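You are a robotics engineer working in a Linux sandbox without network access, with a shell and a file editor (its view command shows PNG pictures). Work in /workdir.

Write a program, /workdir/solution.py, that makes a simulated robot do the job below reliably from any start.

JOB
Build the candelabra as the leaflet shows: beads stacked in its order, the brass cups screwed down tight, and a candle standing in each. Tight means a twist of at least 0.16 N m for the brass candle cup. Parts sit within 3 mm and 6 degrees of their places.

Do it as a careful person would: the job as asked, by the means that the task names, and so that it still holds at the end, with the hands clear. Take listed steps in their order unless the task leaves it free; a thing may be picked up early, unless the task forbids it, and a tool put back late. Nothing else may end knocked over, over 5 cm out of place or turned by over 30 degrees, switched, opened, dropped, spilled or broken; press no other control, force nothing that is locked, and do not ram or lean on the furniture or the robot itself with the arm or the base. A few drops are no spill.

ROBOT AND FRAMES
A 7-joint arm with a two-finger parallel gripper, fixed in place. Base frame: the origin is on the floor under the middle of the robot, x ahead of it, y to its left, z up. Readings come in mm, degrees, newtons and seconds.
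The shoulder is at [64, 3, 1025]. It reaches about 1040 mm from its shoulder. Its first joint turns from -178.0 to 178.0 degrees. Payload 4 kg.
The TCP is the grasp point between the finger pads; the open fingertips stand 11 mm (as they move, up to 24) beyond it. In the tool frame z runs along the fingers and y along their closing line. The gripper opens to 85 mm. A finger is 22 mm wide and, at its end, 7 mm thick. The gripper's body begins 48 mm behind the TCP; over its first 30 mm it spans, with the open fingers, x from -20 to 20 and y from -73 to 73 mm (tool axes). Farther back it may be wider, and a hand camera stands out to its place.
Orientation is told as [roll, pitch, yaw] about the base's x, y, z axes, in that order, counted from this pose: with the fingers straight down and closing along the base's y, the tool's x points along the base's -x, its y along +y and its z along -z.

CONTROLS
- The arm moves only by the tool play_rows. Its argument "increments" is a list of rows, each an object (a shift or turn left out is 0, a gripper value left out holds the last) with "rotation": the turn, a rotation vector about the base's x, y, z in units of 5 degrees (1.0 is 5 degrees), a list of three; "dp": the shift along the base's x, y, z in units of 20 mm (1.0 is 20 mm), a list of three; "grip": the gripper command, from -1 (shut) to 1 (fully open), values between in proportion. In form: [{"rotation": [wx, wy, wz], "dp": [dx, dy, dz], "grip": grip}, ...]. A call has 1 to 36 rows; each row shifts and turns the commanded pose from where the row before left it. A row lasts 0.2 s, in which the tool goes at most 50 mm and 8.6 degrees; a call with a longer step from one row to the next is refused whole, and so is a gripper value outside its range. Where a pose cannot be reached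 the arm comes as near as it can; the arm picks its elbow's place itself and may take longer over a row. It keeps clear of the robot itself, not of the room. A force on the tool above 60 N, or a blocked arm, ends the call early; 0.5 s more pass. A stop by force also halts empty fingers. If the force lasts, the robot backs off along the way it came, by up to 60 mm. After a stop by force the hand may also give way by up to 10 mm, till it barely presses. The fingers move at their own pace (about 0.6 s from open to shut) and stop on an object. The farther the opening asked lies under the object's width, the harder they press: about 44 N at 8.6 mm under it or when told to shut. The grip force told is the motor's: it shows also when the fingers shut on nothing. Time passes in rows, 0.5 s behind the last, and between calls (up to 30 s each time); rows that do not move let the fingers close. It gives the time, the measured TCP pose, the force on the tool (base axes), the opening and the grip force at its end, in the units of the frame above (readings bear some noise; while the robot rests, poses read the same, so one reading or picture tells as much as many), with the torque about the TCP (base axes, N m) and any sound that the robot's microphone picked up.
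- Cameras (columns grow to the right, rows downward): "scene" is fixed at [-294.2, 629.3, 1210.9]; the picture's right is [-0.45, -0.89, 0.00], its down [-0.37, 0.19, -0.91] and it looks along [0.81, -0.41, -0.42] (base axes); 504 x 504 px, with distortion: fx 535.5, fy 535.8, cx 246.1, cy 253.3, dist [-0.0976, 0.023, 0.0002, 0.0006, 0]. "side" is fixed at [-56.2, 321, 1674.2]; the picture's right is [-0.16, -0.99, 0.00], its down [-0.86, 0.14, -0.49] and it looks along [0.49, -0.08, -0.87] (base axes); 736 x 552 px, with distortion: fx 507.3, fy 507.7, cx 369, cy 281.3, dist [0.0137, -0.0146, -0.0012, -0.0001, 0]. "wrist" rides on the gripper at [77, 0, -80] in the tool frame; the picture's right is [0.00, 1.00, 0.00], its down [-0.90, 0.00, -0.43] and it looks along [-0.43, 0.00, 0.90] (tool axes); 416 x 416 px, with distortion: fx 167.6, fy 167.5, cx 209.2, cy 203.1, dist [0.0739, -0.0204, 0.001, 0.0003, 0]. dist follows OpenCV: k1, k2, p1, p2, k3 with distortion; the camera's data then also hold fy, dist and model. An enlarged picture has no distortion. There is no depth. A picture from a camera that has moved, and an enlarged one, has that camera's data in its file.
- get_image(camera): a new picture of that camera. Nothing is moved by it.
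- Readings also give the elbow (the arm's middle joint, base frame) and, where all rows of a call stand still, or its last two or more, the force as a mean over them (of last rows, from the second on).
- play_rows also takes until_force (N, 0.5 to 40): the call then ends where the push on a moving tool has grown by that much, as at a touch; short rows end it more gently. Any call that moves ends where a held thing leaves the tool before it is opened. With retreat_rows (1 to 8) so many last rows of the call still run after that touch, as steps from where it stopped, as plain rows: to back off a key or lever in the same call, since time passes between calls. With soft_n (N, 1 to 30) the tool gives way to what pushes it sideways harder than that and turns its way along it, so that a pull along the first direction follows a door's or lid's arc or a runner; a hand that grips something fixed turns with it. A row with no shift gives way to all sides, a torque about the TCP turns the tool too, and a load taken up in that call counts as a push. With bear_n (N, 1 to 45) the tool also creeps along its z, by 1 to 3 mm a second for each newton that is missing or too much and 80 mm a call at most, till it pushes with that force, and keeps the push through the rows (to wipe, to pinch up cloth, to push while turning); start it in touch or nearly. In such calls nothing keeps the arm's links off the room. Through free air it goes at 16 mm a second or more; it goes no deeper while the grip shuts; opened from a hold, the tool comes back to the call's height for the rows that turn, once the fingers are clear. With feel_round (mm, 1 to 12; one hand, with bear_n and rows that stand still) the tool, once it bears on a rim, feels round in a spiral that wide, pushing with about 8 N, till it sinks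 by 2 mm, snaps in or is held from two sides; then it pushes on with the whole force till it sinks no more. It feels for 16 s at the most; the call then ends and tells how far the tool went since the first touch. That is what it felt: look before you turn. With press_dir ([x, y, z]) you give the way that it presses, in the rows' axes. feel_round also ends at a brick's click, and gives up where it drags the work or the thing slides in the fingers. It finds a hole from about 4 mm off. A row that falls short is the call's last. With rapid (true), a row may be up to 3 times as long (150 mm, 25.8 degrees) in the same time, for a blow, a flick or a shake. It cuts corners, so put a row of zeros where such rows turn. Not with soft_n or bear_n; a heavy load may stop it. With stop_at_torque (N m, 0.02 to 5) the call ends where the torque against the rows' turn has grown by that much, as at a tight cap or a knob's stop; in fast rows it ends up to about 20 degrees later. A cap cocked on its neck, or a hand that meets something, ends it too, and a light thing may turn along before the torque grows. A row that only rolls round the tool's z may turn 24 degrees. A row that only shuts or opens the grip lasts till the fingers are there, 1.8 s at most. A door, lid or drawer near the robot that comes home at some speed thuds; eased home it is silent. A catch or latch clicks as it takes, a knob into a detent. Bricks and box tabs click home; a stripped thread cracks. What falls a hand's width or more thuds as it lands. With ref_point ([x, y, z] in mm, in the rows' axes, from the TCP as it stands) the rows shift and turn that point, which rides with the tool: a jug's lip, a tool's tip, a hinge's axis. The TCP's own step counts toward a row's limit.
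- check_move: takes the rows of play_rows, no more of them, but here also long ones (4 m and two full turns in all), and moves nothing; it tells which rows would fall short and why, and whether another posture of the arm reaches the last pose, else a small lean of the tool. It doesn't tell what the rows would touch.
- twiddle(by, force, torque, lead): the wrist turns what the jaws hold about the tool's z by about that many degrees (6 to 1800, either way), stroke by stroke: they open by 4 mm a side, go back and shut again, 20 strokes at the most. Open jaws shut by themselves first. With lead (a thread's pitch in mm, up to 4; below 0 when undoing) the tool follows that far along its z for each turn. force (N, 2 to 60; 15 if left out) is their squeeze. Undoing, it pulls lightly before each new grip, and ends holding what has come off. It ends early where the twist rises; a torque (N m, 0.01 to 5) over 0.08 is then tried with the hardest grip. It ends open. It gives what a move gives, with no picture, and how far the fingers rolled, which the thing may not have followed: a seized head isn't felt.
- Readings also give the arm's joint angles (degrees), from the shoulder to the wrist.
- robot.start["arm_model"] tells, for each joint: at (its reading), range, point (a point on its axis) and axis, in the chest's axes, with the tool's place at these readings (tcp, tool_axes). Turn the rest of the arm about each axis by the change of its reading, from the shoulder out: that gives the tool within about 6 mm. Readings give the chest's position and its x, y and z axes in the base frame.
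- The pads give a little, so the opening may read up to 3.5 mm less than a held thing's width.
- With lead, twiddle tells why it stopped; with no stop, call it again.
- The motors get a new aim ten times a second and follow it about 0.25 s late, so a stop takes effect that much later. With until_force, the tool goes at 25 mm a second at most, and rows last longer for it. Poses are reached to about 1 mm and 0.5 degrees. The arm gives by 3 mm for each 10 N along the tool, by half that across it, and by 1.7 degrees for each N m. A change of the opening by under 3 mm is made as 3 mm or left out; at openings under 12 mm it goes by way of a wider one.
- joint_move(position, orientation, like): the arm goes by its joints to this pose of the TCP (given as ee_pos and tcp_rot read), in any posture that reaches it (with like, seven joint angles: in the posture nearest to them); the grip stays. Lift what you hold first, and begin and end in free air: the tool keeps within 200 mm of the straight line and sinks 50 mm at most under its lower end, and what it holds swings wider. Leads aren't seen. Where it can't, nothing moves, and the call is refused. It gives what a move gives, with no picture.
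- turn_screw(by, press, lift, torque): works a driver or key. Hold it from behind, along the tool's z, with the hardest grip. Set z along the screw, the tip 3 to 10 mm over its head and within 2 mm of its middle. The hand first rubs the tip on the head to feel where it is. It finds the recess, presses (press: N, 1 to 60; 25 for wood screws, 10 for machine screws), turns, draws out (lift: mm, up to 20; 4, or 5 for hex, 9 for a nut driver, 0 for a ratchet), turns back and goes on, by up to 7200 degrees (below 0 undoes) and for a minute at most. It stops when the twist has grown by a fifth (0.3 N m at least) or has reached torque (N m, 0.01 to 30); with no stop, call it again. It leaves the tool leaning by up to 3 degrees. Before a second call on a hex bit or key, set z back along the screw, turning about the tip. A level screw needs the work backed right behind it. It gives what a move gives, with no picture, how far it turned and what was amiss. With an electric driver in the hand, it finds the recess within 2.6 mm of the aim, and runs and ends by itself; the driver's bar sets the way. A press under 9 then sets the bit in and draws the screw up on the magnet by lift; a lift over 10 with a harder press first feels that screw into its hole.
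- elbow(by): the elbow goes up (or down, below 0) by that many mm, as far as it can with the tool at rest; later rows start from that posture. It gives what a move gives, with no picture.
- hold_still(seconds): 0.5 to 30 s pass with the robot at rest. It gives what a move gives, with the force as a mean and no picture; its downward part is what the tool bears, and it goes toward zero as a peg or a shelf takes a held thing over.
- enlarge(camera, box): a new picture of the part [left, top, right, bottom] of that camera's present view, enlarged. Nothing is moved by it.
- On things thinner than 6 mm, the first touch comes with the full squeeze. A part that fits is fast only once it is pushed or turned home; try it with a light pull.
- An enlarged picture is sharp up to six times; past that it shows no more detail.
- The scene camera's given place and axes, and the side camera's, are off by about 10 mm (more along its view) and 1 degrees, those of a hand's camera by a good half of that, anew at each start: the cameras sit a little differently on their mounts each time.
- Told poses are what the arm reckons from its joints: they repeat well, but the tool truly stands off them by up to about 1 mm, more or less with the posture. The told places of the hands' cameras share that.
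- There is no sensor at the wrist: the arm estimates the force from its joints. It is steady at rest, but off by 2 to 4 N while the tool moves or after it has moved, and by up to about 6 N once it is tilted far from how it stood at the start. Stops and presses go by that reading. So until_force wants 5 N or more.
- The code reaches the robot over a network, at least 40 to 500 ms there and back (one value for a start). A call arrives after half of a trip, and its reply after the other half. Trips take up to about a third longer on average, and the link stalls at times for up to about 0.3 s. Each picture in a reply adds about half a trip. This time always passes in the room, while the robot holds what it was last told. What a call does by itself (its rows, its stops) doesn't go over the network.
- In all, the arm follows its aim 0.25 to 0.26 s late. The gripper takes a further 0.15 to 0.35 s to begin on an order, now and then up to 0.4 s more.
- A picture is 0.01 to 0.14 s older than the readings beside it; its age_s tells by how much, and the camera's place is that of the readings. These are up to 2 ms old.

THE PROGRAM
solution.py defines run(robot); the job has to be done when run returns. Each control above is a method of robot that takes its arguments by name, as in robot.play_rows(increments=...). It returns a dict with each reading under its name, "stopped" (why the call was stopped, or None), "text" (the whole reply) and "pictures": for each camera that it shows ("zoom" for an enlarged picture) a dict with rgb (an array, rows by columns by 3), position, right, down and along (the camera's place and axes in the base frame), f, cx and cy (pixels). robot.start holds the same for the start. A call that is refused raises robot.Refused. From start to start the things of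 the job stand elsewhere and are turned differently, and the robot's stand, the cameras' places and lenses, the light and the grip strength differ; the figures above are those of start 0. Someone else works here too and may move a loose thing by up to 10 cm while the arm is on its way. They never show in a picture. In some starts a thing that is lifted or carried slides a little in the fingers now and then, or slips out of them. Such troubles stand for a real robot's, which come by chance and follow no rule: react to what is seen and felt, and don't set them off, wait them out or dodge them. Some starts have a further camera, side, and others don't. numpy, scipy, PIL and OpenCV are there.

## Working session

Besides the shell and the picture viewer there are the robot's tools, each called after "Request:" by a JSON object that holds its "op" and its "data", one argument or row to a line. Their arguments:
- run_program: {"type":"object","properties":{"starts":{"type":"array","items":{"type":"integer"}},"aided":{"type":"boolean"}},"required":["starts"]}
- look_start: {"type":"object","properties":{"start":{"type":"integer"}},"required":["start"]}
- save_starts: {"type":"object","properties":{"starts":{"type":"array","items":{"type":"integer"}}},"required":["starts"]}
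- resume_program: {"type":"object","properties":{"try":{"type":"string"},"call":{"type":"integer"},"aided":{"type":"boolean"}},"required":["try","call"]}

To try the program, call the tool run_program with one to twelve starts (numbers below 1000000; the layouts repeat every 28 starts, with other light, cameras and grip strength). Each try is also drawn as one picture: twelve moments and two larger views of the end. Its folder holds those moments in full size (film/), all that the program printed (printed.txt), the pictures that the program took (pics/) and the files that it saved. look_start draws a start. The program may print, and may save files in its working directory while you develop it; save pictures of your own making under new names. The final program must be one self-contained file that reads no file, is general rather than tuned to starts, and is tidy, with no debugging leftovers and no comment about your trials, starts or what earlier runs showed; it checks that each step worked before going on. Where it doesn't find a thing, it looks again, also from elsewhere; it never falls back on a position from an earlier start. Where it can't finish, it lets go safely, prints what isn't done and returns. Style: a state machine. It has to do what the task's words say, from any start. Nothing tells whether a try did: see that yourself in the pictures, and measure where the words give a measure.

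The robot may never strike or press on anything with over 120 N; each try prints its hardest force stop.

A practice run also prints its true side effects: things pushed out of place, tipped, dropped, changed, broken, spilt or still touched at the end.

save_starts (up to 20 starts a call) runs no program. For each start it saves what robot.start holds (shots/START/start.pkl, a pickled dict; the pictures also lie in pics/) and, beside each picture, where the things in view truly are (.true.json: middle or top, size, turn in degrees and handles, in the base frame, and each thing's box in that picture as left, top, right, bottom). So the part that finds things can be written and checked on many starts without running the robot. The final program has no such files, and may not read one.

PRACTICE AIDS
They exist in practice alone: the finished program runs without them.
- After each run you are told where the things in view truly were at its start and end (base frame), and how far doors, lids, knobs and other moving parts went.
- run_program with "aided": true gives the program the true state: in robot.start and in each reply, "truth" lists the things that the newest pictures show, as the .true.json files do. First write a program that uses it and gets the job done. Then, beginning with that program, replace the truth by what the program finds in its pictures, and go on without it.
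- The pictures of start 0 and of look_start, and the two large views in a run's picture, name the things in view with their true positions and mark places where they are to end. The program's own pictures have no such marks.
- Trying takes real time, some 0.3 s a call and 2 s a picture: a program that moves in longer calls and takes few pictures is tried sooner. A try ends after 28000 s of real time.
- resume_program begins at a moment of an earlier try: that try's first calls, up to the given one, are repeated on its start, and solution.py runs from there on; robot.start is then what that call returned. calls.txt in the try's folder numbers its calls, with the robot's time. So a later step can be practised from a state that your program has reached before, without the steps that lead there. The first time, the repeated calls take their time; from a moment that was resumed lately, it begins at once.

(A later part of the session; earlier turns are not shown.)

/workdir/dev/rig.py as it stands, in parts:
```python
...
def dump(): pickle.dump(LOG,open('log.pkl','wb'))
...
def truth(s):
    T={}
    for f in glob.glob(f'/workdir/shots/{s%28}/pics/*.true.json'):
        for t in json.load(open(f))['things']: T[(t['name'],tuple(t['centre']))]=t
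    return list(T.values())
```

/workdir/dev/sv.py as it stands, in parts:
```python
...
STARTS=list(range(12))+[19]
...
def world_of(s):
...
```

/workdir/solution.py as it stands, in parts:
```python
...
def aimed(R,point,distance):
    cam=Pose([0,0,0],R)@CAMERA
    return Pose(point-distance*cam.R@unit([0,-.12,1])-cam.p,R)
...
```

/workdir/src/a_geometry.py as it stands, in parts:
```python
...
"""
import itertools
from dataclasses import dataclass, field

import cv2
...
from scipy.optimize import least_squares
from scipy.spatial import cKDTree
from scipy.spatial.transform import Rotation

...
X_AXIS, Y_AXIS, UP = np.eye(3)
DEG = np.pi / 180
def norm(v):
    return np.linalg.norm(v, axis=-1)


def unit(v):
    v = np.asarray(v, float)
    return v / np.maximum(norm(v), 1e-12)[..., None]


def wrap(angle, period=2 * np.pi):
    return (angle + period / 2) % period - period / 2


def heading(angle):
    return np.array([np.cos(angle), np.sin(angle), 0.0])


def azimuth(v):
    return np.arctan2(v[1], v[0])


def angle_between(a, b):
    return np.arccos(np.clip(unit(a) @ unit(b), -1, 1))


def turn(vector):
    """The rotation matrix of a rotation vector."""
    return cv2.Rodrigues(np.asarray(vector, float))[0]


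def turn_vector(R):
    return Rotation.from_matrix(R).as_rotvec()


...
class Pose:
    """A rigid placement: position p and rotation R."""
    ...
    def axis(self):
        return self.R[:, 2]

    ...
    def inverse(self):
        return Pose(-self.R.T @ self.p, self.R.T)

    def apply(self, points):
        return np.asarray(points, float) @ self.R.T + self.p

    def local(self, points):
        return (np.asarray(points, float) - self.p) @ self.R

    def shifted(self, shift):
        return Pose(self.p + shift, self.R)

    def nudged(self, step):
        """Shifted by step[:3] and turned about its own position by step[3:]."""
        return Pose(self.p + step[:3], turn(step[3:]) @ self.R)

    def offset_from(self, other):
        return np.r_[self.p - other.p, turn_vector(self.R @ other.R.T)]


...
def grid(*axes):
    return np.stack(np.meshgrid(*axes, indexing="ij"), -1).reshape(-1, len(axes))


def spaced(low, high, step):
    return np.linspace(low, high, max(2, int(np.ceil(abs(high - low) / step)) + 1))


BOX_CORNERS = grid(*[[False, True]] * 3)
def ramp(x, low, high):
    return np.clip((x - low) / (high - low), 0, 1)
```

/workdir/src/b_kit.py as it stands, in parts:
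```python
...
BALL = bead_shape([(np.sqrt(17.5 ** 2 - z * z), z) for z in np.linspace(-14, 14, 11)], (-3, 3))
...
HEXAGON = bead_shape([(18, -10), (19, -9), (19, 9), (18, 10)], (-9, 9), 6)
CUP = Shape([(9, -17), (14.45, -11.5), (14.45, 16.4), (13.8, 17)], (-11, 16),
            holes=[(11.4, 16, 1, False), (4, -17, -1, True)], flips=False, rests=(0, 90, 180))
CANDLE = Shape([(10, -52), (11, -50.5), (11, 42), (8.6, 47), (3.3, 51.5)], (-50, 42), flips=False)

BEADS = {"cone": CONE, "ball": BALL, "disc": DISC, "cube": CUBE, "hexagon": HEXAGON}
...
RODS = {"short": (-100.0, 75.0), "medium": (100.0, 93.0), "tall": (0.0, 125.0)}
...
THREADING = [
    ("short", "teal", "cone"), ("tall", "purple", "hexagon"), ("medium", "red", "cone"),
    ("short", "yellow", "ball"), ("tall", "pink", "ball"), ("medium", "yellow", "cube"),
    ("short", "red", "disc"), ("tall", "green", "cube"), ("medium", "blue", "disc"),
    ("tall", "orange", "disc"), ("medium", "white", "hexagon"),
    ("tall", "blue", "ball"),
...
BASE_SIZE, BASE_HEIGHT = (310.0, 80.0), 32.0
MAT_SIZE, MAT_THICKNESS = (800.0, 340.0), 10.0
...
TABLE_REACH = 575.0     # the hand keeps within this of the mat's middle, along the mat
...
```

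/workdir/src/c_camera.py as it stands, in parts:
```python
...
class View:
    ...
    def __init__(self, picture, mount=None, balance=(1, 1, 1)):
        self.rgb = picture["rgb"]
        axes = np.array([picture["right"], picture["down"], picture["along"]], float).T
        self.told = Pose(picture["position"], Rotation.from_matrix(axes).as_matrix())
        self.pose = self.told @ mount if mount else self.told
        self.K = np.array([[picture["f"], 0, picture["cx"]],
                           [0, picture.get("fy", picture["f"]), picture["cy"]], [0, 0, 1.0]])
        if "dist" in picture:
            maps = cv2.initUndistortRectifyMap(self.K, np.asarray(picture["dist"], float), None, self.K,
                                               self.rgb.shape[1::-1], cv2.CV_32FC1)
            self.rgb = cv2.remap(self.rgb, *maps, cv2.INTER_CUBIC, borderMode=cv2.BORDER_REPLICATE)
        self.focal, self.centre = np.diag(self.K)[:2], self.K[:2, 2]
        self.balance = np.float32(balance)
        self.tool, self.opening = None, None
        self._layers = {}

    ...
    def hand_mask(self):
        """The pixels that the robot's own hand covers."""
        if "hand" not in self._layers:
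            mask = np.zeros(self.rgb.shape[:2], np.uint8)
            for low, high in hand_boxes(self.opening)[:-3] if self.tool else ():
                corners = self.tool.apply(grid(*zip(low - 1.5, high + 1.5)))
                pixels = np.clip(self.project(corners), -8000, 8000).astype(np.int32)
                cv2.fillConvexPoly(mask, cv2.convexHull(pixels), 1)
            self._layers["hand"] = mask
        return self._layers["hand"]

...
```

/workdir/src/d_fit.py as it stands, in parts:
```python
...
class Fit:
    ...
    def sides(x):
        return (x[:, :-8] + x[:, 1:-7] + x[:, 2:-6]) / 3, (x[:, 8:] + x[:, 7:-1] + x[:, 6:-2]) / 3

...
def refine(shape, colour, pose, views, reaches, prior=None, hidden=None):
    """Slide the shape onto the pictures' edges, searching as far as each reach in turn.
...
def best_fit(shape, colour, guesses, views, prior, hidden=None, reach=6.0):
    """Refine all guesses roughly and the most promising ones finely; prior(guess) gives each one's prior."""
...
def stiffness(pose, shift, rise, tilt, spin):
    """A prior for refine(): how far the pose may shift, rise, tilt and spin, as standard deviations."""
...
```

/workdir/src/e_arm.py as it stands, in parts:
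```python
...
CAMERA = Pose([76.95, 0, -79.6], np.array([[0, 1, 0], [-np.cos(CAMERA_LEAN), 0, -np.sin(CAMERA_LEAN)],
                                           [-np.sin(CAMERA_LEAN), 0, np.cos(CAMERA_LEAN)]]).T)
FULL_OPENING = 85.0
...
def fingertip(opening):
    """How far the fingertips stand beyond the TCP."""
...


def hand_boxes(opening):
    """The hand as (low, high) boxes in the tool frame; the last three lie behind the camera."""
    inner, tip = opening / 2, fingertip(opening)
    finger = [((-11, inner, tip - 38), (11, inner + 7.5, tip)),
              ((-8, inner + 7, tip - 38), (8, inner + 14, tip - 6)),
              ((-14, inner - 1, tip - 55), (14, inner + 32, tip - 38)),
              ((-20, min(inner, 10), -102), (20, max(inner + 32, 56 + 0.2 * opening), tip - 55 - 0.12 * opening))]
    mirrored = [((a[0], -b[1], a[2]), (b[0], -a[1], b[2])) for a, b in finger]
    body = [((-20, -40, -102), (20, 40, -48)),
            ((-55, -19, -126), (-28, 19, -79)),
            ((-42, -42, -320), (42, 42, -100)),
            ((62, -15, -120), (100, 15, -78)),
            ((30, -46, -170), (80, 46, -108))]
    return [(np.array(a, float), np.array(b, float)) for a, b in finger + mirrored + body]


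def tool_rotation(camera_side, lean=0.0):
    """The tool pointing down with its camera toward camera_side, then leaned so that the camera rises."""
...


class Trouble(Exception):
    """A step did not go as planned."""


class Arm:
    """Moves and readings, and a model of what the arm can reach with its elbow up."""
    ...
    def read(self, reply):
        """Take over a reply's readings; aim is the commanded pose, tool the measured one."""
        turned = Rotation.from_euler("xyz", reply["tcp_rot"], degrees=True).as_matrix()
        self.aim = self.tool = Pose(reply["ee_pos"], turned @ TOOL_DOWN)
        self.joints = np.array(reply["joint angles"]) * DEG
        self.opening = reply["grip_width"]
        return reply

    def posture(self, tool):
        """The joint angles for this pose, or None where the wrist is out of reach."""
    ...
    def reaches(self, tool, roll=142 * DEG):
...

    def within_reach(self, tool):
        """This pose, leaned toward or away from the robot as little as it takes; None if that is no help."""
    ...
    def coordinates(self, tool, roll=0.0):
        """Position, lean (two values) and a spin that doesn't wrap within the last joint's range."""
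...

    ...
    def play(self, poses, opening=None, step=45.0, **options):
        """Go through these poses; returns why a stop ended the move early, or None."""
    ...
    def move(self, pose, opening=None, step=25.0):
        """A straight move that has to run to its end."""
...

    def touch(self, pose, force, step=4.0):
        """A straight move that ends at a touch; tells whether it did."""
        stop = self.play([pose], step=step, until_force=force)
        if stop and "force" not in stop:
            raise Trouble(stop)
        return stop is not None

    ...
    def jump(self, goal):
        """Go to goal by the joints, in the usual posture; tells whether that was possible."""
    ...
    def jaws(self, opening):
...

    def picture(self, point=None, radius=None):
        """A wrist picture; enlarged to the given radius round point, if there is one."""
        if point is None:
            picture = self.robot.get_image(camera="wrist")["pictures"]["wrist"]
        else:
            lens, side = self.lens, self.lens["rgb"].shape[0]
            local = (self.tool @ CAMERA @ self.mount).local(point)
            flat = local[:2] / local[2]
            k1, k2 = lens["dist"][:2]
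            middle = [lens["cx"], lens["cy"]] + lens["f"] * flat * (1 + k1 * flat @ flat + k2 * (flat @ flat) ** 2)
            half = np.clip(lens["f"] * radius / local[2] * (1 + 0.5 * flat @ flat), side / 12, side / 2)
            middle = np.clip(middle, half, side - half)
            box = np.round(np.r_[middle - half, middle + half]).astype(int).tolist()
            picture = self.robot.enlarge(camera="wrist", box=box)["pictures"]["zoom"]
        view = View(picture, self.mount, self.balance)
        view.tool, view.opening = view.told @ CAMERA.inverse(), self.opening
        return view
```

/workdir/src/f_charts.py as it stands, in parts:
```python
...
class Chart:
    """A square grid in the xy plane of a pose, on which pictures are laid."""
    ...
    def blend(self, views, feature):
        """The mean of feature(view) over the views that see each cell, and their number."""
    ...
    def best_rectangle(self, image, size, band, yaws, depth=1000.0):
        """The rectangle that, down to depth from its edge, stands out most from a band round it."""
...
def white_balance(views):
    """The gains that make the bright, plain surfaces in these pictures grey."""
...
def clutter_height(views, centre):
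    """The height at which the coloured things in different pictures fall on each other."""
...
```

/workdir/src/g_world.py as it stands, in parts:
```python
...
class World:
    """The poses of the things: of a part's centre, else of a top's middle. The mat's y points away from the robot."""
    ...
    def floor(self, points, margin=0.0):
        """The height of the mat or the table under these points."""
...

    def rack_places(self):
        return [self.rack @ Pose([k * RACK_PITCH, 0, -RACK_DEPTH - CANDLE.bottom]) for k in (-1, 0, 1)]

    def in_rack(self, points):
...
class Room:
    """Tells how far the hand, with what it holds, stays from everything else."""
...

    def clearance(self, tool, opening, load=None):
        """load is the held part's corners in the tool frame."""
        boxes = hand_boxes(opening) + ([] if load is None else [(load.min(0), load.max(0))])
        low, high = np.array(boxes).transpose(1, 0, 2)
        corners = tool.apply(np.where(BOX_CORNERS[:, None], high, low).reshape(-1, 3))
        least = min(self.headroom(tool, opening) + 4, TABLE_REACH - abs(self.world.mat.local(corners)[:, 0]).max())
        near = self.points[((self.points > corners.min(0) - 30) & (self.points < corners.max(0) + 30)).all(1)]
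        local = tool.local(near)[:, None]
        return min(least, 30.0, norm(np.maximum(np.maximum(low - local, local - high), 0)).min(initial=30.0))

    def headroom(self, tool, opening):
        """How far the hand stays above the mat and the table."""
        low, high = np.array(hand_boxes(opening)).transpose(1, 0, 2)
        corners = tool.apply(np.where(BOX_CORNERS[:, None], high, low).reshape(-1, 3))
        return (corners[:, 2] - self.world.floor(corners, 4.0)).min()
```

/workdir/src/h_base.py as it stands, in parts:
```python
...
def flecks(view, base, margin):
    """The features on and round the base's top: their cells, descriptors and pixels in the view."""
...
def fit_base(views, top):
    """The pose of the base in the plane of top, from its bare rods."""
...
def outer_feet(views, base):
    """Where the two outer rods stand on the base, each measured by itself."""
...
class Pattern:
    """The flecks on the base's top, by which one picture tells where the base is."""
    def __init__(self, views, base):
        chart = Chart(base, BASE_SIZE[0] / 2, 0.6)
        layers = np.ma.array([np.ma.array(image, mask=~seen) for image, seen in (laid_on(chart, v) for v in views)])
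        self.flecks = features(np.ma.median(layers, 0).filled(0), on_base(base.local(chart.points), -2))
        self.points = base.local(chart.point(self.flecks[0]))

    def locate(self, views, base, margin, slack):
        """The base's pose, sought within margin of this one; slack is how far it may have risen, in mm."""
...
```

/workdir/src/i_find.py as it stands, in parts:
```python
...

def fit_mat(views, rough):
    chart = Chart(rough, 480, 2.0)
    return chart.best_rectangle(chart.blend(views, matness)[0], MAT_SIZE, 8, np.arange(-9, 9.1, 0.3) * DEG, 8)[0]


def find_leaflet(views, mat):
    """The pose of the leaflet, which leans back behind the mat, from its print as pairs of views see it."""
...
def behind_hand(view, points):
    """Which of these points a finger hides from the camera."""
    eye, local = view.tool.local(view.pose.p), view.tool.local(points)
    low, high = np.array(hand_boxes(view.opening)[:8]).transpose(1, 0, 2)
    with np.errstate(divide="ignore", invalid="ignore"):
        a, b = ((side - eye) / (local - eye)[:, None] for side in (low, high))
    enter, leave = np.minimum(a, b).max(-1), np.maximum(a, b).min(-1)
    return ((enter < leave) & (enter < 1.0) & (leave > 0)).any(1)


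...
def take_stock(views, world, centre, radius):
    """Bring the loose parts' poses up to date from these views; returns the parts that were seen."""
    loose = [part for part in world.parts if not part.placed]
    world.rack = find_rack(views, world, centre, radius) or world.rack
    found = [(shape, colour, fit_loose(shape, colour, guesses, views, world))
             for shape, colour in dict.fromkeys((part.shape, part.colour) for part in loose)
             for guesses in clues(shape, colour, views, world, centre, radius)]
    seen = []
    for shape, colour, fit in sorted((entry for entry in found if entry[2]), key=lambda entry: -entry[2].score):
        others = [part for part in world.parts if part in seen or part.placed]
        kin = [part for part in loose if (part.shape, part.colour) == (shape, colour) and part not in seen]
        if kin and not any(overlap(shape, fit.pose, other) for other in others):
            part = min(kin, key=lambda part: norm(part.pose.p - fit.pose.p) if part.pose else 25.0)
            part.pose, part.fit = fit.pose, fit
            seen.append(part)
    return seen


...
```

```bash
cd /workdir; python - <<'E'
p='src/a_geometry.py'; s=open(p).read()
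s=s.replace("import itertools\nfrom dataclasses import dataclass, field\n","import functools\nimport itertools\nfrom dataclasses import dataclass\n").replace("from scipy.spatial import cKDTree\n","")
s=s.replace('''    def offset_from(''','''    def spun(self, about, angle):
        """Turned round the z axis of another pose."""
        return about @ Pose(R=turn(UP * angle)) @ about.inverse() @ self

    def offset_from(''')
open(p,'w').write(s)

p='src/b_kit.py'; s=open(p).read()
s=s.replace("(13.8, 17)], (-11, 16),","(13.8, 17)], (-6, 16),").replace("(-50, 42), flips=False)","(8, 42), flips=False)\nCANDLE.skin = np.r_[CANDLE.skin, [[0, 0, 57], [0, 0, 62]]]     # the wick\nCUP_DEPTH, THREAD_PITCH = 20.3, 1.25")
open(p,'w').write(s)

p='src/e_arm.py'; s=open(p).read()
s=s.replace('''def hand_boxes(opening):
    """The hand as (low, high) boxes in the tool frame; the last three lie behind the camera."""''','''@functools.lru_cache(256)
def hand_boxes(opening):
    """The low and the high corners of the hand's boxes in the tool frame.

    The first eight are the fingers, and the last three lie behind the camera.
    """''')
s=s.replace("    return [(np.array(a, float), np.array(b, float)) for a, b in finger + mirrored + body]\n",'''    return np.array(finger + mirrored + body, float).transpose(1, 0, 2)


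def box_corners(low, high):
    return np.where(BOX_CORNERS[:, None], high, low).reshape(-1, 3)


def box_distance(points, low, high):
    """How near the points come to the boxes."""
    return norm(np.maximum(np.maximum(low - points[:, None], points[:, None] - high), 0)).min(initial=np.inf)
''')
s=s.replace('''class Trouble(''','''def aimed(R, point, distance):
    """The tool pose with this rotation from which the camera sees point at that distance, clear of the fingers."""
    camera = Pose(R=R) @ CAMERA
    return Pose(point - distance * camera.R @ unit([0, -0.12, 1]) - camera.p, R)


class Trouble(''')
s=s.replace('''        self.opening = reply["grip_width"]
''','''        self.opening, self.squeeze = reply["grip_width"], reply["gripper_force"]
''')
s=s.replace('''    def picture(self, point=None, radius=None):
        """A wrist picture; enlarged to the given radius round point, if there is one."""
        if point is None:''','''    def picture(self, point, radius=None):
        """A wrist picture of what is at point, enlarged to the radius round it if one is given."""
        if radius is None:''')
s=s.replace("view.tool, view.opening = view.told @ CAMERA.inverse(), self.opening","view.tool, view.opening, view.subject = view.told @ CAMERA.inverse(), self.opening, point")
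s=s.replace('''    def touch(self''','''    def settle(self, pose):
        """Move to pose, then make up for what the arm missed it by."""
        self.move(pose, step=12.0)
        miss = pose.offset_from(self.tool)
        if 0.3 < norm(miss[:3]) < 3:
            self.move(self.aim.nudged(miss))

    def touch(self''')
open(p,'w').write(s)

p='src/c_camera.py'; s=open(p).read()
s=s.replace('''        self.tool, self.opening = None, None
''','''        self.tool = self.opening = self.subject = None
''')
s=s.replace('''            for low, high in hand_boxes(self.opening)[:-3] if self.tool else ():
                corners = self.tool.apply(grid(*zip(low - 1.5, high + 1.5)))
''','''            for low, high in zip(*hand_boxes(self.opening)[:, :-3]):
                corners = self.tool.apply(box_corners(low - 1.5, high + 1.5))
''')
open(p,'w').write(s)

p='src/i_find.py'; s=open(p).read()
s=s.replace("np.array(hand_boxes(view.opening)[:8]).transpose(1, 0, 2)","hand_boxes(view.opening)[:, :8]")
s=s.replace('''            part.pose, part.fit = fit.pose, fit
            seen.append(part)
''','''            if fit.support > 0.6 or not part.pose or norm(part.pose.p - fit.pose.p) < 25:
                part.pose, part.fit = fit.pose, fit
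                seen.append(part)
''').replace("others = [part for part in world.parts if part in seen or part.placed]","others = seen + [part for part in world.parts if part.placed]")
open(p,'w').write(s)

p='src/g_world.py'; s=open(p).read()
old=s[s.index('    def clearance('):]
s=s.replace(old,'''    def clearance(self, tool, opening, load=None):
        """load is the held part's corners in the tool frame."""
        low, high = hand_boxes(opening)
        if load is not None:
            low, high = np.r_[low, [load.min(0)]], np.r_[high, [load.max(0)]]
        corners = tool.apply(box_corners(low, high))
        near = self.points[((self.points > corners.min(0) - 30) & (self.points < corners.max(0) + 30)).all(1)]
        return min(30.0, self.headroom(corners) + 4, TABLE_REACH - abs(self.world.mat.local(corners)[:, 0]).max(),
                   box_distance(tool.local(near), low, high))

    def headroom(self, points):
        """How far the points stay above the mat and the table."""
        return (points[:, 2] - self.world.floor(points, 3.0)).min()

    def gripping(self, tool, width, opening):
        """The clearance while the jaws go between these two openings; the fingertips may skim the floor."""
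        if self.headroom(tool.apply(box_corners(*hand_boxes(width)))) < 1.0:
            return 0.0
        return min(self.clearance(tool, opening), self.clearance(tool, width))

    def blocking(self, eye, point):
        """How many points of other things lie about the line of sight from eye to point."""
        way = unit(eye - point)
        along = (self.points - point) @ way
        return np.sum((along > 15) & (norm(self.points - point - along[:, None] * way) < 18))
''')
open(p,'w').write(s)
E
cat > src/j_plan.py <<'E'


# ----------------------------------------------------------------------------- planning views, grasps and placings

HOVER = 20.0          # how far over its way in a part is measured and lined up
RELEASE = 11.0        # how much wider than the part the jaws open to let it go
LEAST_GAP = 2.0


def viewpoints(arm, room, point, distances):
    """The reachable and free tool poses that look down at point, each from the nearest of these distances."""
    outward, poses = azimuth(point - arm.shoulder), []
    tilts = [np.zeros(3)] + [tilt * DEG * heading(outward + way * DEG)
                             for tilt in (20, 38, 55) for way in range(0, 360, 45)]
    for spin, tilt in itertools.product(range(-135, 136, 45), tilts):
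        for distance in distances:
            pose = aimed(turn(tilt) @ tool_rotation(outward + spin * DEG), point, distance)
            if slant(pose, point) < 50 * DEG and arm.reaches(pose) and room.clearance(pose, FULL_OPENING) > 26:
                poses.append(pose)
                break
    if not poses:
        raise Trouble("no place to look from")
    return poses


def slant(tool, point):
    """How far from straight down the camera sees point."""
    return angle_between((tool @ CAMERA).p - point, UP)


def varied(poses, point, count):
    """So many of these poses, turned as differently as they come; the first looks straight down at point."""
    def spread(chosen):
        rotations = np.array([pose.R for pose in chosen])
        rotations -= rotations.mean(0)
        return np.linalg.det(np.einsum("nij,nik->jk", rotations, rotations) + 0.02 * np.eye(3))

    chosen = [min(poses, key=lambda pose: slant(pose, point))]
    while len(chosen) < min(count, len(poses)):
        chosen.append(max((pose for pose in poses if pose not in chosen), key=lambda pose: spread(chosen + [pose])))
    return chosen


def next_viewpoint(arm, room, point, distance, earlier):
    """A handy pose with a free view of point, from another side than the earlier views."""
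    here = arm.coordinates(arm.aim, arm.joints[6])

    def cost(pose):
        eye, change = (pose @ CAMERA).p, arm.coordinates(pose) - here
        apart = min((angle_between(eye - point, view.pose.p - point) for view in earlier), default=np.pi)
        return (abs(change[5]) / 2 + norm(change[3:5]) / 2 + abs(slant(pose, point) - 22 * DEG) * 2
                + norm(eye - point) / 150 + min(room.blocking(eye, point) / 20, 4) + max(0, 36 * DEG - apart) * 8)

    return min(viewpoints(arm, room, point, distance * np.array([1, 1.3, 1.7])), key=cost)


@dataclass
class Site:
    """Where a part is to go: any of these poses, reached along -up; the last stretch, entry, is guided."""

    poses: list
    up: np.ndarray
    entry: float = 0.0


@dataclass
class Placing:
    cost: float
    seat: Pose        # the part at its place
    drop: float       # how far over its place it is let go, since the hand goes no deeper
    stroke: float     # how far the hand can turn clockwise from there


@dataclass
class Grasp:
    cost: float
    part: Pose        # the part where it lies
    hold: Pose        # the tool in the part's frame
    opening: float


def variants(shape, pose, flips=False):
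    """The poses that look the same as this one."""
    count = shape.sides or 24
    ends = [np.eye(3)] + [turn(X_AXIS * np.pi)] * (flips and shape.flips)
    return [pose @ Pose(R=end @ turn(UP * 2 * np.pi * k / count)) for end in ends for k in range(count)]


def firmness(shape, hold):
    """How well the pads cover the part's grip band, from 0 to 1."""
    low, high = shape.grip_band
    x, _, z = hold.local(spaced(low, high, 0.5)[:, None] * UP).T
    tip = fingertip(shape.width)
    margin = np.min([11 - abs(x), tip - z, z - tip + 38], 0)
    return min(1.0, ramp(margin, 0.5, 4).mean() * max(1.0, (high - low) / 24))


@functools.lru_cache
def holds(shape):
    """The ways to hold a part across its bore, as (cost, tool in the part's frame), the best first."""
    low, high = hand_boxes(shape.width)[:, 8:]
    found = []
    for lean, depth, aside in itertools.product(range(-170, 181, 10), (2, 3, 4.5, 6.3, 8.3, 11, 13, 18),
                                                (0, -4, 4, -7, 7)):
        R = tool_rotation(np.pi / 2, lean * DEG)
        hold = Pose(UP * np.mean(shape.grip_band) - R @ [aside, 0, fingertip(shape.width) - depth], R)
        firm = firmness(shape, hold)
        if (abs(lean) <= 70 or not shape.flips) and firm > 0.3 and box_distance(hold.local(shape.skin), low, high) > 3:
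            found.append((min(abs(lean), 70) / (20 if lean > 0 else 16) + 4 * (1 - firm) + abs(aside) / 8 + depth / 40,
                          hold))
    return sorted(found, key=lambda pair: pair[0])


def standoff(shape):
    """How far the open hand backs away from a part to be clear of it."""
    return 22 + 1.2 * shape.size


def awkwardness(arm, tool, gap):
    return 3 * ramp(gap, 12, 0) ** 2 + 0.1 * arm.posture(tool)[6] ** 2


def best_placing(arm, room, shape, hold, site):
    """The best way to bring a part that is held like this to the site, or None."""
    top = max(site.entry + HOVER, standoff(shape))
    best = None
    for seat in site.poses:
        tool = seat @ hold
        if not (arm.reaches(tool) and arm.reaches(tool.shifted(site.up * top))):
            continue
        drop, gaps = np.inf, []
        for height in np.r_[spaced(top, 6, 8), 3, 1, 0]:
            gap = room.gripping(tool.shifted(site.up * height), shape.width, shape.width + RELEASE)
            if gap < 1.0 or gap < LEAST_GAP and height > 3:
                break
            drop, gaps = height, gaps + [gap]
        if drop > (max(site.entry - 16, 0) if shape in BEADS.values() else 0):
            continue
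        cost, stroke = drop / 70 + awkwardness(arm, tool, min(gaps[:max(1, len(gaps) // 2)])), 0.0
        if shape is CUP and site.entry:
            stroke = free_stroke(arm, room, tool, seat)
            if stroke < 60 * DEG:
                continue
            cost += 5 / stroke
        if best is None or cost < best.cost:
            best = Placing(cost, seat, drop, stroke)
    return best


def free_stroke(arm, room, tool, seat):
    """How far the hand can turn clockwise round a cup from this pose."""
    stroke = 0.0
    while stroke < 225 * DEG:
        turned = tool.spun(seat, -stroke - 15 * DEG)
        if not arm.reaches(turned) or room.clearance(turned, CUP.width + RELEASE + 2) < 5:
            break
        stroke += 15 * DEG
    return stroke


def best_pick(arm, room, shape, pose, hold):
    """The best way to take hold like this of a part that lies at pose, or None."""
    best = None
    for variant in variants(shape, pose, True):
        tool = variant @ hold
        way_in = [tool.shifted(-tool.axis * share * standoff(shape)) for share in (0, 0.4, 1)]
        if tool.axis[2] > -0.3 or not all(map(arm.reaches, (tool, way_in[-1], tool.shifted(UP * 40)))):
            continue
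        for spare, cost in ((16, 0.0), (8, 1.5)):
            gap = room.gripping(tool, shape.width, shape.width + spare)
            if gap >= LEAST_GAP:
                gap = min([gap] + [room.clearance(place, shape.width + spare)
                                   for place in way_in[1:] + [tool.shifted(UP * 25)]])
            if gap >= LEAST_GAP:
                cost += awkwardness(arm, tool, gap) + 1 + tool.axis[2]
                if best is None or cost < best.cost:
                    best = Grasp(cost, variant, hold, shape.width + spare)
                break
    return best


def plan_grasp(arm, room, shape, pose, site):
    """The best grasp of a part from which it can be brought to the site, or None."""
    best = None
    for cost, hold in holds(shape):
        if best and cost + 1.0 >= best.cost:
            break
        if site.entry and hold.axis[2] > -0.3:
            continue
        grasp = best_pick(arm, room, shape, pose, hold)
        placing = grasp and (not best or cost + grasp.cost < best.cost) and best_placing(arm, room, shape, hold, site)
        if placing:
            grasp.cost += cost + placing.cost
            best = min(best or grasp, grasp, key=lambda option: option.cost)
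    return best


def spare_sites(arm, room, shape):
    """Sites on a free and handy bit of the mat: standing first, then lying on the side."""
    mat = room.world.mat
    spots = mat.apply(grid(spaced(-340, 340, 20), spaced(-120, 120, 20), [0]))
    others = room.points[::3, :2]
    spot = max(spots, key=lambda spot: min(norm(others - spot[:2]).min(), 110)
               - 0.15 * abs(norm((spot - arm.shoulder)[:2]) - 520))
    for tilt in shape.rests[:2]:
        turns = [turn(UP * way * DEG) @ turn(Y_AXIS * tilt * DEG) for way in (range(0, 360, 30) if tilt else [0])]
        poses = [Pose(spot - UP * (shape.corners @ R[2]).min(), R) for R in turns]
        yield Site([variant for pose in poses for variant in variants(shape, pose)[::6 if tilt else 1]], UP)
E
cat > src/k_job.py <<'E'


# ----------------------------------------------------------------------------- the job

TRIES_PER_STEP = 8
TIGHT = 0.25          # N m; the job asks for 0.16


@dataclass
class Step:
    """One part's place: its rod, and the height of its centre over the base."""

    rod: str
    name: str
    shape: Shape
    height: float
    part: Part = None

    def __str__(self):
        return f"{self.name} on the {self.rod} rod"

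    def seat(self, base):
        return base @ Pose([RODS[self.rod][0], 0, self.height])

    def site(self, base):
        entry = CUP_DEPTH if self.shape is CANDLE else RODS[self.rod][1] - self.height - self.shape.bottom
        return Site(variants(self.shape, self.seat(base)), base.axis, entry)


def leaflet_steps():
    kinds = [(rod, f"{colour} {name}", BEADS[name]) for rod, colour, name in THREADING]
    kinds += [(rod, name, shape) for name, shape in (("cup", CUP), ("candle", CANDLE)) for rod in RODS]
    level, steps = dict.fromkeys(RODS, 0.0), []
    for rod, name, shape in kinds:
        steps.append(Step(rod, name, shape, level[rod] - CUP_DEPTH * (shape is CANDLE) - shape.bottom))
        level[rod] = steps[-1].height + shape.top
    return steps


class Job:
    """The state machine: each state does one thing, checks it, and returns the next state."""

    def __init__(self, robot):
        self.arm, self.world, self.steps = Arm(robot), World(), leaflet_steps()
        self.pattern = None
        self.step = self.part = None      # what is being worked on
        self.views = []                   # the latest pictures of it
        self.hold = None                  # the tool in the part's frame, while the part is held
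        self.site = self.placing = None
        self.setting_aside = False        # whether it is carried to a spare site, to be taken anew
        self.last_place = None            # where to begin a search
        self.way_out = None               # the pose to back off to from close quarters
        self.failures = 0

    def run(self):
        state = self.survey
        while state:
            try:
                state = state()
            except (Trouble, self.arm.robot.Refused) as trouble:
                print(f"{state.__name__}, {self.step or 'at the start'}: {trouble}")
                self.failures += 1
                if state == self.leave:
                    break
                state = self.recover if self.failures < TRIES_PER_STEP else self.leave
        left = [str(step) for step in self.steps if not (step.part and step.part.placed)]
        print("Not done: " + ", ".join(left) if left else "The candelabra is built.")

    # ---- moving and looking

    def travel(self, goal, opening=None):
        room, load = Room(self.world), self.hold.local(self.part.shape.corners) if self.hold else None
        openings = {self.arm.opening, opening or self.arm.opening}
        self.arm.travel(goal, lambda tool: min(room.clearance(tool, width, load) for width in openings), opening)

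    def back_off(self):
        if self.way_out:
            goal, self.way_out = self.way_out, None
            self.arm.move(goal)

    def look_at(self, point, distance, radius, subject=None):
        """Add a picture of point from a side that it wasn't seen from yet."""
        room = Room(self.world, subject)
        self.travel(next_viewpoint(self.arm, room, point, distance, self.views), None if self.hold else FULL_OPENING)
        self.views.append(self.arm.picture(point, radius))

    def scan(self, sway):
        """Picture the whole mat from a row of stations that sway to and fro across it."""
        mat, views = self.world.mat, []
        downward = tool_rotation(azimuth(mat.R[:, 1]), 22 * DEG)
        stations = [mat.apply([x, sway * (-1) ** k, 0]) for k, x in enumerate(np.linspace(390, -390, 7))]
        for point in stations[::1 if mat.local(self.arm.tool.p)[0] > 0 else -1]:
            pose = self.arm.within_reach(aimed(downward, point, 400))
            if pose:
                self.travel(pose, FULL_OPENING)
                views += [self.arm.picture(point, 255), self.arm.picture(point)]
        return views

    # ---- states: getting to know the table

    def survey(self):
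        """Find the mat from high up, and the base from a scan of the mat."""
        arm, world = self.arm, self.world
        world.mat = world.base = world.leaflet = None
        arm.move(Pose([*arm.tool.p[:2], max(arm.tool.p[2], arm.shoulder[2] + 65)], arm.tool.R), FULL_OPENING)
        views = []
        for way in (np.array([50, 5, -40]) + 12 * self.failures * (-1) ** self.failures) * DEG:
            if arm.jump(Pose(arm.shoulder + 500 * heading(way) + 190 * UP, tool_rotation(way, 25 * DEG))):
                views.append(arm.picture(arm.tool.p - 400 * UP))
        if len(views) < 2:
            raise Trouble("can't get an overview")
        arm.balance = white_balance(views)
        for view in views:
            view.balance = np.float32(arm.balance)
        world.mat = find_mat(views, arm.shoulder)
        self.views = views + self.scan(35.0)
        world.base = find_base([view for view in self.views if view.enlarged], world.mat)
        return self.calibrate

    def calibrate(self):
        """Calibrate the camera on the base, then measure the base, the mat and the leaflet and find the parts."""
        arm, world = self.arm, self.world
        world.leaflet = find_leaflet(self.views, world.mat)
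        poses = viewpoints(arm, Room(world), world.base.p, (250, 290, 330))
        poses = [pose for pose in poses if pose.p[2] > world.base.p[2] + 150 and slant(pose, world.base.p) < 42 * DEG]
        close = []
        for pose in sorted(varied(poses, world.base.p, 6), key=lambda pose: arm.coordinates(pose)[5]):
            self.travel(pose)
            close.append(arm.picture(world.base.p + 15 * UP, 175))
        views = close + [view for view in self.views if view.enlarged]
        base = fit_base(close, calibrate(views, world.base)[1])
        arm.mount, top = calibrate(views, base, outer_feet(close, base))
        world.base = fit_base(close, top)
        for view in self.views:
            view.pose = view.told @ arm.mount
        scanned = self.views[3:]
        world.mat = fit_mat(scanned, Pose([*world.mat.p[:2], world.base.p[2] - BASE_HEIGHT], world.mat.R))
        world.leaflet = find_leaflet(self.views + close, world.mat)
        take_stock(scanned, world, world.mat.p, TABLE_REACH)
        self.pattern = Pattern(close, world.base)
        return self.choose

    # ---- states: getting hold of a part

    def choose(self):
        """Take up the next step of the leaflet."""
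        self.failures = 0
        self.step = next((step for step in self.steps if not (step.part and step.part.placed)), None)
        if self.step is None:
            return self.inspect
        loose = [part for part in self.world.parts if part.name == self.step.name and not part.placed]
        self.part = self.step.part = min(loose, key=lambda part: norm(part.pose.p - self.world.base.p)
                                         if part.pose else np.inf)
        self.last_place = None
        return self.look

    def look(self):
        """Measure the part, and whatever lies round it, from two sides."""
        part = self.part
        if not part.pose:
            return self.search
        self.last_place, self.views = part.pose.p, []
        for _ in range(2):
            self.look_at(self.last_place, 170 + 2 * part.shape.size, 125, part)
        if part not in take_stock(self.views, self.world, self.last_place, 115):
            part.pose = None
            raise Trouble("it isn't where it was")
        self.world.level_with(part)
        return self.pick if norm(part.pose.p - self.last_place) < 50 else self.look

    def search(self):
        """Look for a missing part round its last place, and then over the whole table."""
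        if self.last_place is not None:
            centre, self.last_place, self.views = self.last_place, None, []
            for _ in range(2):
                self.look_at(centre, 340, 230)
            take_stock(self.views, self.world, centre, 220)
        if not self.part.pose:
            take_stock(self.scan((40.0 + 15 * self.failures) * (-1) ** self.failures), self.world,
                       self.world.mat.p, TABLE_REACH)
        if not self.part.pose:
            raise Trouble("it isn't found")
        return self.look

    def pick(self):
        """Take the part so that it can go to its place, or else so that it can be set down better."""
        arm, part, shape = self.arm, self.part, self.part.shape
        room = Room(self.world, part)
        sites = itertools.chain([self.step.site(self.world.base)], spare_sites(arm, room, shape))
        for self.site in sites:
            grasp = plan_grasp(arm, room, shape, part.pose, self.site)
            if grasp:
                break
        else:
            raise Trouble("the hand can't get at it")
        self.setting_aside = not self.site.entry
        tool = grasp.part @ grasp.hold
        self.travel(tool.shifted(-tool.axis * standoff(shape)), grasp.opening)
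        lying = self.confirm(grasp.part)
        tool = lying @ grasp.hold
        tool = tool.shifted(UP * max(0, 1 - room.headroom(tool.apply(box_corners(*hand_boxes(shape.width))))))
        self.way_out = tool.shifted(-tool.axis * standoff(shape))
        arm.move(self.way_out)
        arm.touch(tool, 9.0)
        if norm(arm.tool.p - tool.p) > 2.5:
            raise Trouble("the hand met something on the way in")
        arm.jaws(0.0)
        if not self.gripped():
            raise Trouble(f"the jaws closed to {arm.opening:.1f} mm")
        self.hold = Pose((lying.inverse() @ arm.tool).p * [0, 1, 1], grasp.hold.R)
        part.pose, self.way_out = None, None
        arm.move(arm.aim.shifted(UP * 35), step=12.0)
        return self.carry

    def confirm(self, pose):
        """The part's pose with one more picture, from just over it; it must not have moved meanwhile."""
        def hidden(view, points):
            return behind_hand(view, points) | self.world.in_rack(points)

        shape, colour = self.part.shape, self.part.colour
        view = self.arm.picture(pose.p, 1.6 * shape.size)
        prior = stiffness(pose, 2.0, 1.0, 3 * DEG, 3 * DEG if shape.sides else 1e-3)
        fit = refine(shape, colour, pose, self.views + [view], (2, 1.5, 1, 1, 0.8), prior, hidden)
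        if refine(shape, colour, fit.pose, [view], (1.5,), prior, hidden).support < 0.3:
            raise Trouble("it has been moved")
        return fit.pose

    def gripped(self):
        return self.arm.squeeze > 5 and -3.8 < self.arm.opening - self.part.shape.width < 2

    # ---- states: bringing it to its place

    def carry(self):
        """Bring the part over its site, and line it up with it."""
        arm, shape = self.arm, self.part.shape
        for _ in range(5):
            if not self.setting_aside:
                self.site = self.step.site(self.world.base)
            self.placing = best_placing(arm, Room(self.world), shape, self.hold, self.site)
            if not self.placing:
                return self.set_aside
            self.travel(self.over_seat(self.site.entry + HOVER))
            planned = self.over_seat(0.0)
            self.measure_hold()
            if not self.setting_aside:
                self.placing.seat = self.find_base_again() @ self.placing.seat
            change = self.over_seat(0.0).offset_from(planned)
            if norm(change[:3]) < 4 and norm(change[3:]) < 5 * DEG:
                self.way_out = self.over_seat(max(self.site.entry + HOVER, standoff(shape)))
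                return (self.set_down if self.setting_aside else
                        {CUP: self.screw, CANDLE: self.stand}.get(shape, self.thread))
        raise Trouble("it doesn't stay put in the fingers")

    def set_aside(self):
        """Carry the part to a spare site, since it can't go to its place as it is held."""
        room = Room(self.world)
        for self.site in spare_sites(self.arm, room, self.part.shape):
            if best_placing(self.arm, room, self.part.shape, self.hold, self.site):
                self.setting_aside = True
                return self.carry
        raise Trouble("there is no way to set it down")

    def over_seat(self, height):
        """The tool pose that holds the part so far over its seat."""
        return (self.placing.seat @ self.hold).shifted(self.site.up * height)

    def height(self):
        """How far over its seat the held part is."""
        return (self.arm.tool.p - self.over_seat(0.0).p) @ self.site.up

    def measure_hold(self):
        """See how the part sits in the fingers."""
        shape = self.part.shape
        expected = self.arm.tool @ self.hold.inverse()
        view = self.arm.picture(expected.p, 1.5 * shape.size)
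        fit = fit_held(shape, self.part.colour, expected, view) if self.gripped() else None
        if not fit:
            raise Trouble("it isn't seen in the fingers")
        self.hold = fit.pose.inverse() @ view.tool

    def find_base_again(self):
        """See where the base stands now; returns how it has moved."""
        world, pattern, before = self.world, self.pattern, self.world.base
        self.views = [self.arm.picture(before.p, 165)]
        base = pattern.locate(self.views, pattern.base, 10.0, 0.5)
        if not base or norm(base.offset_from(pattern.base) * [1, 1, 1, 150, 150, 150]) > 4:
            for _ in range(2):
                self.look_at(before.p, 340, 280)
            base = pattern.locate(self.views, pattern.base, 130.0, 20.0)
            if not base:
                raise Trouble("the base isn't seen")
            pattern.base = base
        world.base = base
        for step in self.steps:
            if step.part and step.part.placed:
                step.part.pose = step.seat(base)
        return base @ before.inverse()

    def enter(self, depth, least):
        """Lower the part by depth into its way in; if it stops short of least, feel round for the way."""
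        arm, entry = self.arm, self.site.entry
        arm.settle(self.over_seat(entry + 4))
        arm.touch(arm.aim.shifted(-self.site.up * (4 + depth)), 6.0, step=1.2)
        if entry - self.height() < least:
            raise Trouble(f"it stopped {entry - self.height():.1f} mm into its way in")

    def thread(self):
        """Slide the bead down its rod as far as the hand can follow."""
        self.enter(7.0, 5.5)
        self.arm.touch(self.over_seat(self.placing.drop + 0.3), 8.0, step=5.0)
        if self.site.entry - self.height() < 10:
            raise Trouble("it jams on the rod")
        return self.let_go

    def stand(self):
        """Slide the candle into its cup, down to the bottom."""
        self.enter(8.0, 6.5)
        self.arm.touch(self.over_seat(-3.0), 7.0, step=1.5)
        if self.height() > 3.5:
            raise Trouble("it doesn't go down into the cup")
        return self.let_go

    def screw(self):
        """Set the cup on its rod and screw it down, stroke by stroke, until it is tight."""
        arm, seat, stroke = self.arm, self.placing.seat, self.placing.stroke
        self.enter(6.0, 1.0)
        start = arm.aim
        self.hold, self.part.pose = None, seat

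        def turning(first, last, step, sunk, lead):
            return [start.spun(seat, -angle).shifted(-seat.axis * (sunk + lead * (angle - first)))
                    for angle in spaced(first, last, step)[1:]]

        lead, sunk = THREAD_PITCH / (2 * np.pi), 0.0
        arm.jaws(CUP.width - 3)
        while sunk < self.site.entry + 1:
            stop = arm.play(turning(0, stroke, 8 * DEG, sunk, lead), stop_at_torque=0.18)
            if stop and "torque" not in stop:
                raise Trouble(stop)
            angle = stroke
            if stop:
                angle = wrap(-turn_vector(arm.tool.R @ start.R.T) @ seat.axis - stroke / 2) + stroke / 2
            sunk += lead * angle
            arm.jaws(CUP.width + RELEASE)
            arm.play(turning(angle, 0, 8 * DEG, sunk, 0))
            if stop:
                arm.jaws(0.0)
                stop = arm.play(turning(0, 45 * DEG, DEG, sunk, lead), stop_at_torque=TIGHT)
                if stop and "torque" in stop:
                    self.way_out = arm.aim.shifted(seat.axis * standoff(CUP))
                    return self.let_go
                sunk += lead * 45 * DEG
                arm.jaws(CUP.width + RELEASE)
                arm.play(turning(45 * DEG, 0, 8 * DEG, sunk, 0))
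            arm.jaws(CUP.width - 3)
        raise Trouble("it doesn't get tight")

    def set_down(self):
        self.arm.move(self.over_seat(6.0))
        self.arm.touch(self.over_seat(-2.5), 6.0, step=1.5)
        return self.let_go

    def let_go(self):
        self.arm.jaws(self.part.shape.width + RELEASE)
        self.hold, self.part.pose = None, self.placing.seat
        self.back_off()
        return self.look if self.setting_aside else self.check

    def check(self):
        """See that the part is at its place."""
        part, seat = self.part, self.step.seat(self.world.base)
        self.views = [self.arm.picture(seat.p, 2 * part.shape.size)]
        for _ in range(3):
            if is_seated(part.shape, part.colour, seat, self.views):
                part.pose, part.placed = seat, True
                print(f"done: {self.step}")
                return self.choose
            self.look_at(seat.p, 170 + 2 * part.shape.size, 2 * part.shape.size, part)
        part.pose = None
        self.last_place = seat.p if self.last_place is None else self.last_place
        raise Trouble("it isn't at its place")

    # ---- states: ending and mending

    def recover(self):
        """Back off after trouble and go on from what is in the hand."""
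        if self.pattern is None:
            return self.survey
        if self.hold and self.gripped():
            self.back_off()
            return self.carry
        if self.hold:
            self.hold, self.last_place = None, np.r_[self.arm.tool.p[:2], self.world.mat.p[2]]
        if self.way_out:
            self.arm.jaws(max(self.arm.opening, self.part.shape.width + RELEASE))
            self.back_off()
        return self.look

    def inspect(self):
        return self.leave

    def leave(self):
        """Let go safely and lift the hand clear."""
        arm = self.arm
        self.back_off()
        above = arm.within_reach(Pose([*arm.tool.p[:2], max(arm.tool.p[2], self.world.mat.p[2] + 350)], arm.tool.R))
        if above:
            self.travel(above)


def run(robot):
    Job(robot).run()
E
python - <<'E'
p='/workdir/src/i_find.py'; s=open(p).read()
s=s.replace('''def fit_mat(''','''def find_mat(views, shoulder):
    """The mat's rough pose, from an overview."""
    chart = Chart(Pose([shoulder[0] + 440, shoulder[1], clutter_height(views, shoulder) - 12]), 800, 6.0)
    mat, contrast = chart.best_rectangle(chart.blend(views, matness)[0], MAT_SIZE, 25, np.arange(0, 180, 3) * DEG)
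    if contrast < 0.2:
        raise Trouble("the mat isn't seen")
    return mat @ Pose(R=turn(UP * np.pi * (mat.R[:, 1] @ (mat.p - shoulder) < 0)))


def find_base(views, mat):
    """The base's rough pose, from its speckles."""
    chart = Chart(mat.shifted(UP * BASE_HEIGHT), 520, 4.0)
    base, contrast = chart.best_rectangle(chart.blend(views, speckle)[0], (290, BASE_SIZE[1]), 20,
                                          np.arange(0, 180, 4) * DEG)
    if contrast < 0.12:
        raise Trouble("the base isn't seen")
    return base


def fit_mat(''')
s+='''

def fit_held(shape, colour, expected, view):
    """The part between the pads, which keep it centred; it may have slid or swivelled. None if it isn't seen."""
    def prior(guess, slide, swivel):
        rock = swivel if shape is BALL else 0.7 * DEG
        frame = np.kron(np.eye(2), view.tool.R)
        matrix = frame @ np.diag(1 / np.square([1.5 * slide, 0.3, slide, rock, swivel, rock])) @ frame.T
        if not shape.sides:
            matrix[3:, 3:] += 1e6 * np.outer(guess.axis, guess.axis)
        return guess, matrix

    x, y, z = view.tool.R.T
    pads = Pose(expected.apply(UP * np.mean(shape.grip_band)))
    guesses = [(pads @ Pose(R=turn(y * swivel * DEG)) @ pads.inverse() @ expected).shifted(z * slide + x * aside)
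               for swivel in (0, -15, 15) for slide, aside in ((0, 0), (6, 0), (12, 0), (-6, 0), (0, -6), (0, 6))]
    free = best_fit(shape, colour, guesses, [view], lambda guess: prior(guess, 8.0, 20 * DEG), behind_hand, 4.0)
    firm = refine(shape, colour, expected, [view], (2, 2, 1.5, 1, 1, 0.8, 0.8), prior(expected, 0.4, 2 * DEG),
                  behind_hand)
    fit = firm if firm.score > 0.88 * free.score else free
    return fit if fit.support > 0.3 else None


def is_seated(shape, colour, seat, views):
    """Whether the views show such a part at this seat."""
    def hidden(view, points):
        return behind_hand(view, points) | ((shape is CANDLE) & (seat.local(points)[:, 2] < shape.bottom + CUP_DEPTH + 6))

    prior = stiffness(seat, 0.3, 2.0, 1 * DEG, 10 * DEG if shape.sides else 1e-3)
    fit = refine(shape, colour, seat, views, (4, 3, 2, 2, 1.5, 1, 1), prior, hidden)
    miss = fit.pose.offset_from(seat)
    return fit.support > 0.35 and norm(miss[:3]) < 3 and norm(miss[3:]) < 6 * DEG
'''
open(p,'w').write(s)
p='/workdir/src/h_base.py'; s=open(p).read()
s=s.replace('''        self.points = base.local(chart.point(self.flecks[0]))
''','''        self.points, self.base = base.local(chart.point(self.flecks[0])), base
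''')
open(p,'w').write(s)
p='/workdir/src/c_camera.py'; s=open(p).read()
s=s.replace('''        if "dist" in picture:
''','''        self.enlarged = "dist" not in picture
        if not self.enlarged:
''')
open(p,'w').write(s)
p='/workdir/src/g_world.py'; s=open(p).read()
s=s.replace('''    def rack_places(''','''    def level_with(self, part):
        """Take the floor's height from a part that stands flat on it, as the arm's reckoning varies with its posture."""
        foot = part.pose.apply(part.shape.corners)[:, 2].min()
        gap = foot - self.floor(part.pose.p)
        if abs(part.pose.axis[2]) > np.cos(3 * DEG) and abs(gap) < 2.5 and part.shape is not CANDLE:
            self.mat = self.mat.shifted(UP * (part.pose.p[2] - part.shape.top - self.floor(part.pose.p)))

    def rack_places(''')
open(p,'w').write(s)
E
cat > dev/t11.py <<'E'
from sv import *
class R0:
    def __init__(s,k): s.start=pickle.load(open(f'/workdir/shots/{k}/start.pkl','rb'))
for s in ([int(a) for a in sys.argv[1:]] or STARTS):
    G,W=world_of(s); A=Arm(R0(s)); f=f'/workdir/tmp/stock{s}.pkl'
    if not os.path.exists(f):
        take_stock(G['near']+G['full'],W,W.mat.p,620); pickle.dump(([(p.pose.p,p.pose.R) if p.pose else None for p in W.parts],(W.rack.p,W.rack.R)),open(f,'wb'))
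    a,b=pickle.load(open(f,'rb')); W.rack=Pose(*b); T=truth(s)
    for p,q in zip(W.parts,a):
        p.pose=Pose(*q) if q else None
        c=[t for t in T if t['name'].startswith(p.name)]
        if c and p.name!='candle':
            t=c[0]; R=turn(UP*t['yaw']*DEG) if t['tilt']%180==0 or not q else p.pose.R
            p.pose=Pose(t['centre']+UP*(W.mat.p[2]-749),R)
        elif p.pose and p.name=='cup' and abs(p.pose.axis[2])>.9 and abs(W.mat.local(p.pose.p)[1])<160: p.pose=Pose([*p.pose.p[:2],W.mat.p[2]+17])
    for p,q in zip(W.parts[-3:],W.rack_places()): p.pose=q
    out=[]
    for st in leaflet_steps():
        p=[p for p in W.parts if p.name==st.name and not p.placed][0]; t0=time.time()
        if not p.pose: out.append('?'); continue
        room=Room(W,p); tag=''
        for site in itertools.chain([st.site(W.base)],spare_sites(A,room,p.shape)):
            g=plan_grasp(A,room,p.shape,p.pose,site)
            if g: break
            tag+='*'
        if g:
            pl=best_placing(A,room,p.shape,g.hold,site); lean=np.degrees(np.arctan2(g.hold.axis[1],-g.hold.axis[2]))
            out.append(f"{tag}{st.name[:1]}{st.name.split()[-1][:3]} L{lean:.0f} c{g.cost:.1f}"+(f" d{pl.drop:.0f}" if pl.drop>3 else '')+(f" st{pl.stroke/DEG:.0f}" if pl.stroke else '')+(f" {time.time()-t0:.0f}s" if time.time()-t0>4 else ''))
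        else: out.append(f'NONE {st.name} {time.time()-t0:.0f}s')
        p.pose=st.seat(W.base); p.placed=True
    print(s,' | '.join(out),flush=True)
E
cd dev; time python t11.py 0 5 19
```

```text
0 tcon L10 c4.2 | phex L0 c3.4 d60 | rcon L0 c3.0 d29 | ybal L0 c0.3 | pbal L0 c0.9 d38 | ycub L0 c1.7 | rdis L0 c1.2 | gcub L0 c1.8 d6 | bdis L10 c2.4 | odis L0 c1.2 | whex L0 c2.1 | bbal L10 c3.9 21s | ccup L0 c3.0 st225 19s | ccup L0 c1.9 st225 | **ccup L80 c5.6 6s | ccan L0 c0.3 | ccan L0 c0.5 | ccan L0 c0.3
5 tcon L10 c2.8 d13 | phex L-10 c4.0 d52 | rcon L50 c7.4 | ybal L10 c1.1 | pbal L10 c1.5 d30 | ycub L10 c2.3 | rdis L-10 c2.3 | NONE green cube 1s | bdis L20 c3.5 | odis L10 c2.4 | whex L10 c2.6 | bbal L10 c1.1 | ccup L10 c3.0 st150 11s | ccup L10 c3.5 st120 14s | ccup L10 c3.5 st120 7s | ccan L10 c0.8 | ccan L20 c1.3 | ccan L20 c1.3
19 *tcon L10 c4.1 | phex L30 c4.5 | *rcon L0 c2.6 | ybal L30 c2.3 | pbal L30 c2.7 | ycub L40 c4.1 | rdis L30 c4.7 | gcub L30 c4.2 | bdis L30 c4.5 5s | odis L30 c4.4 | whex L-40 c5.3 | bbal L30 c2.9 | **ccup L80 c5.4 | ccup L50 c7.3 st90 31s | *ccup L0 c1.0 24s | ccan L40 c3.1 6s | ccan L40 c3.7 7s | ccan L40 c3.0 4s
real	3m44.652s
user	3m44.680s
sys	0m0.423s
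```

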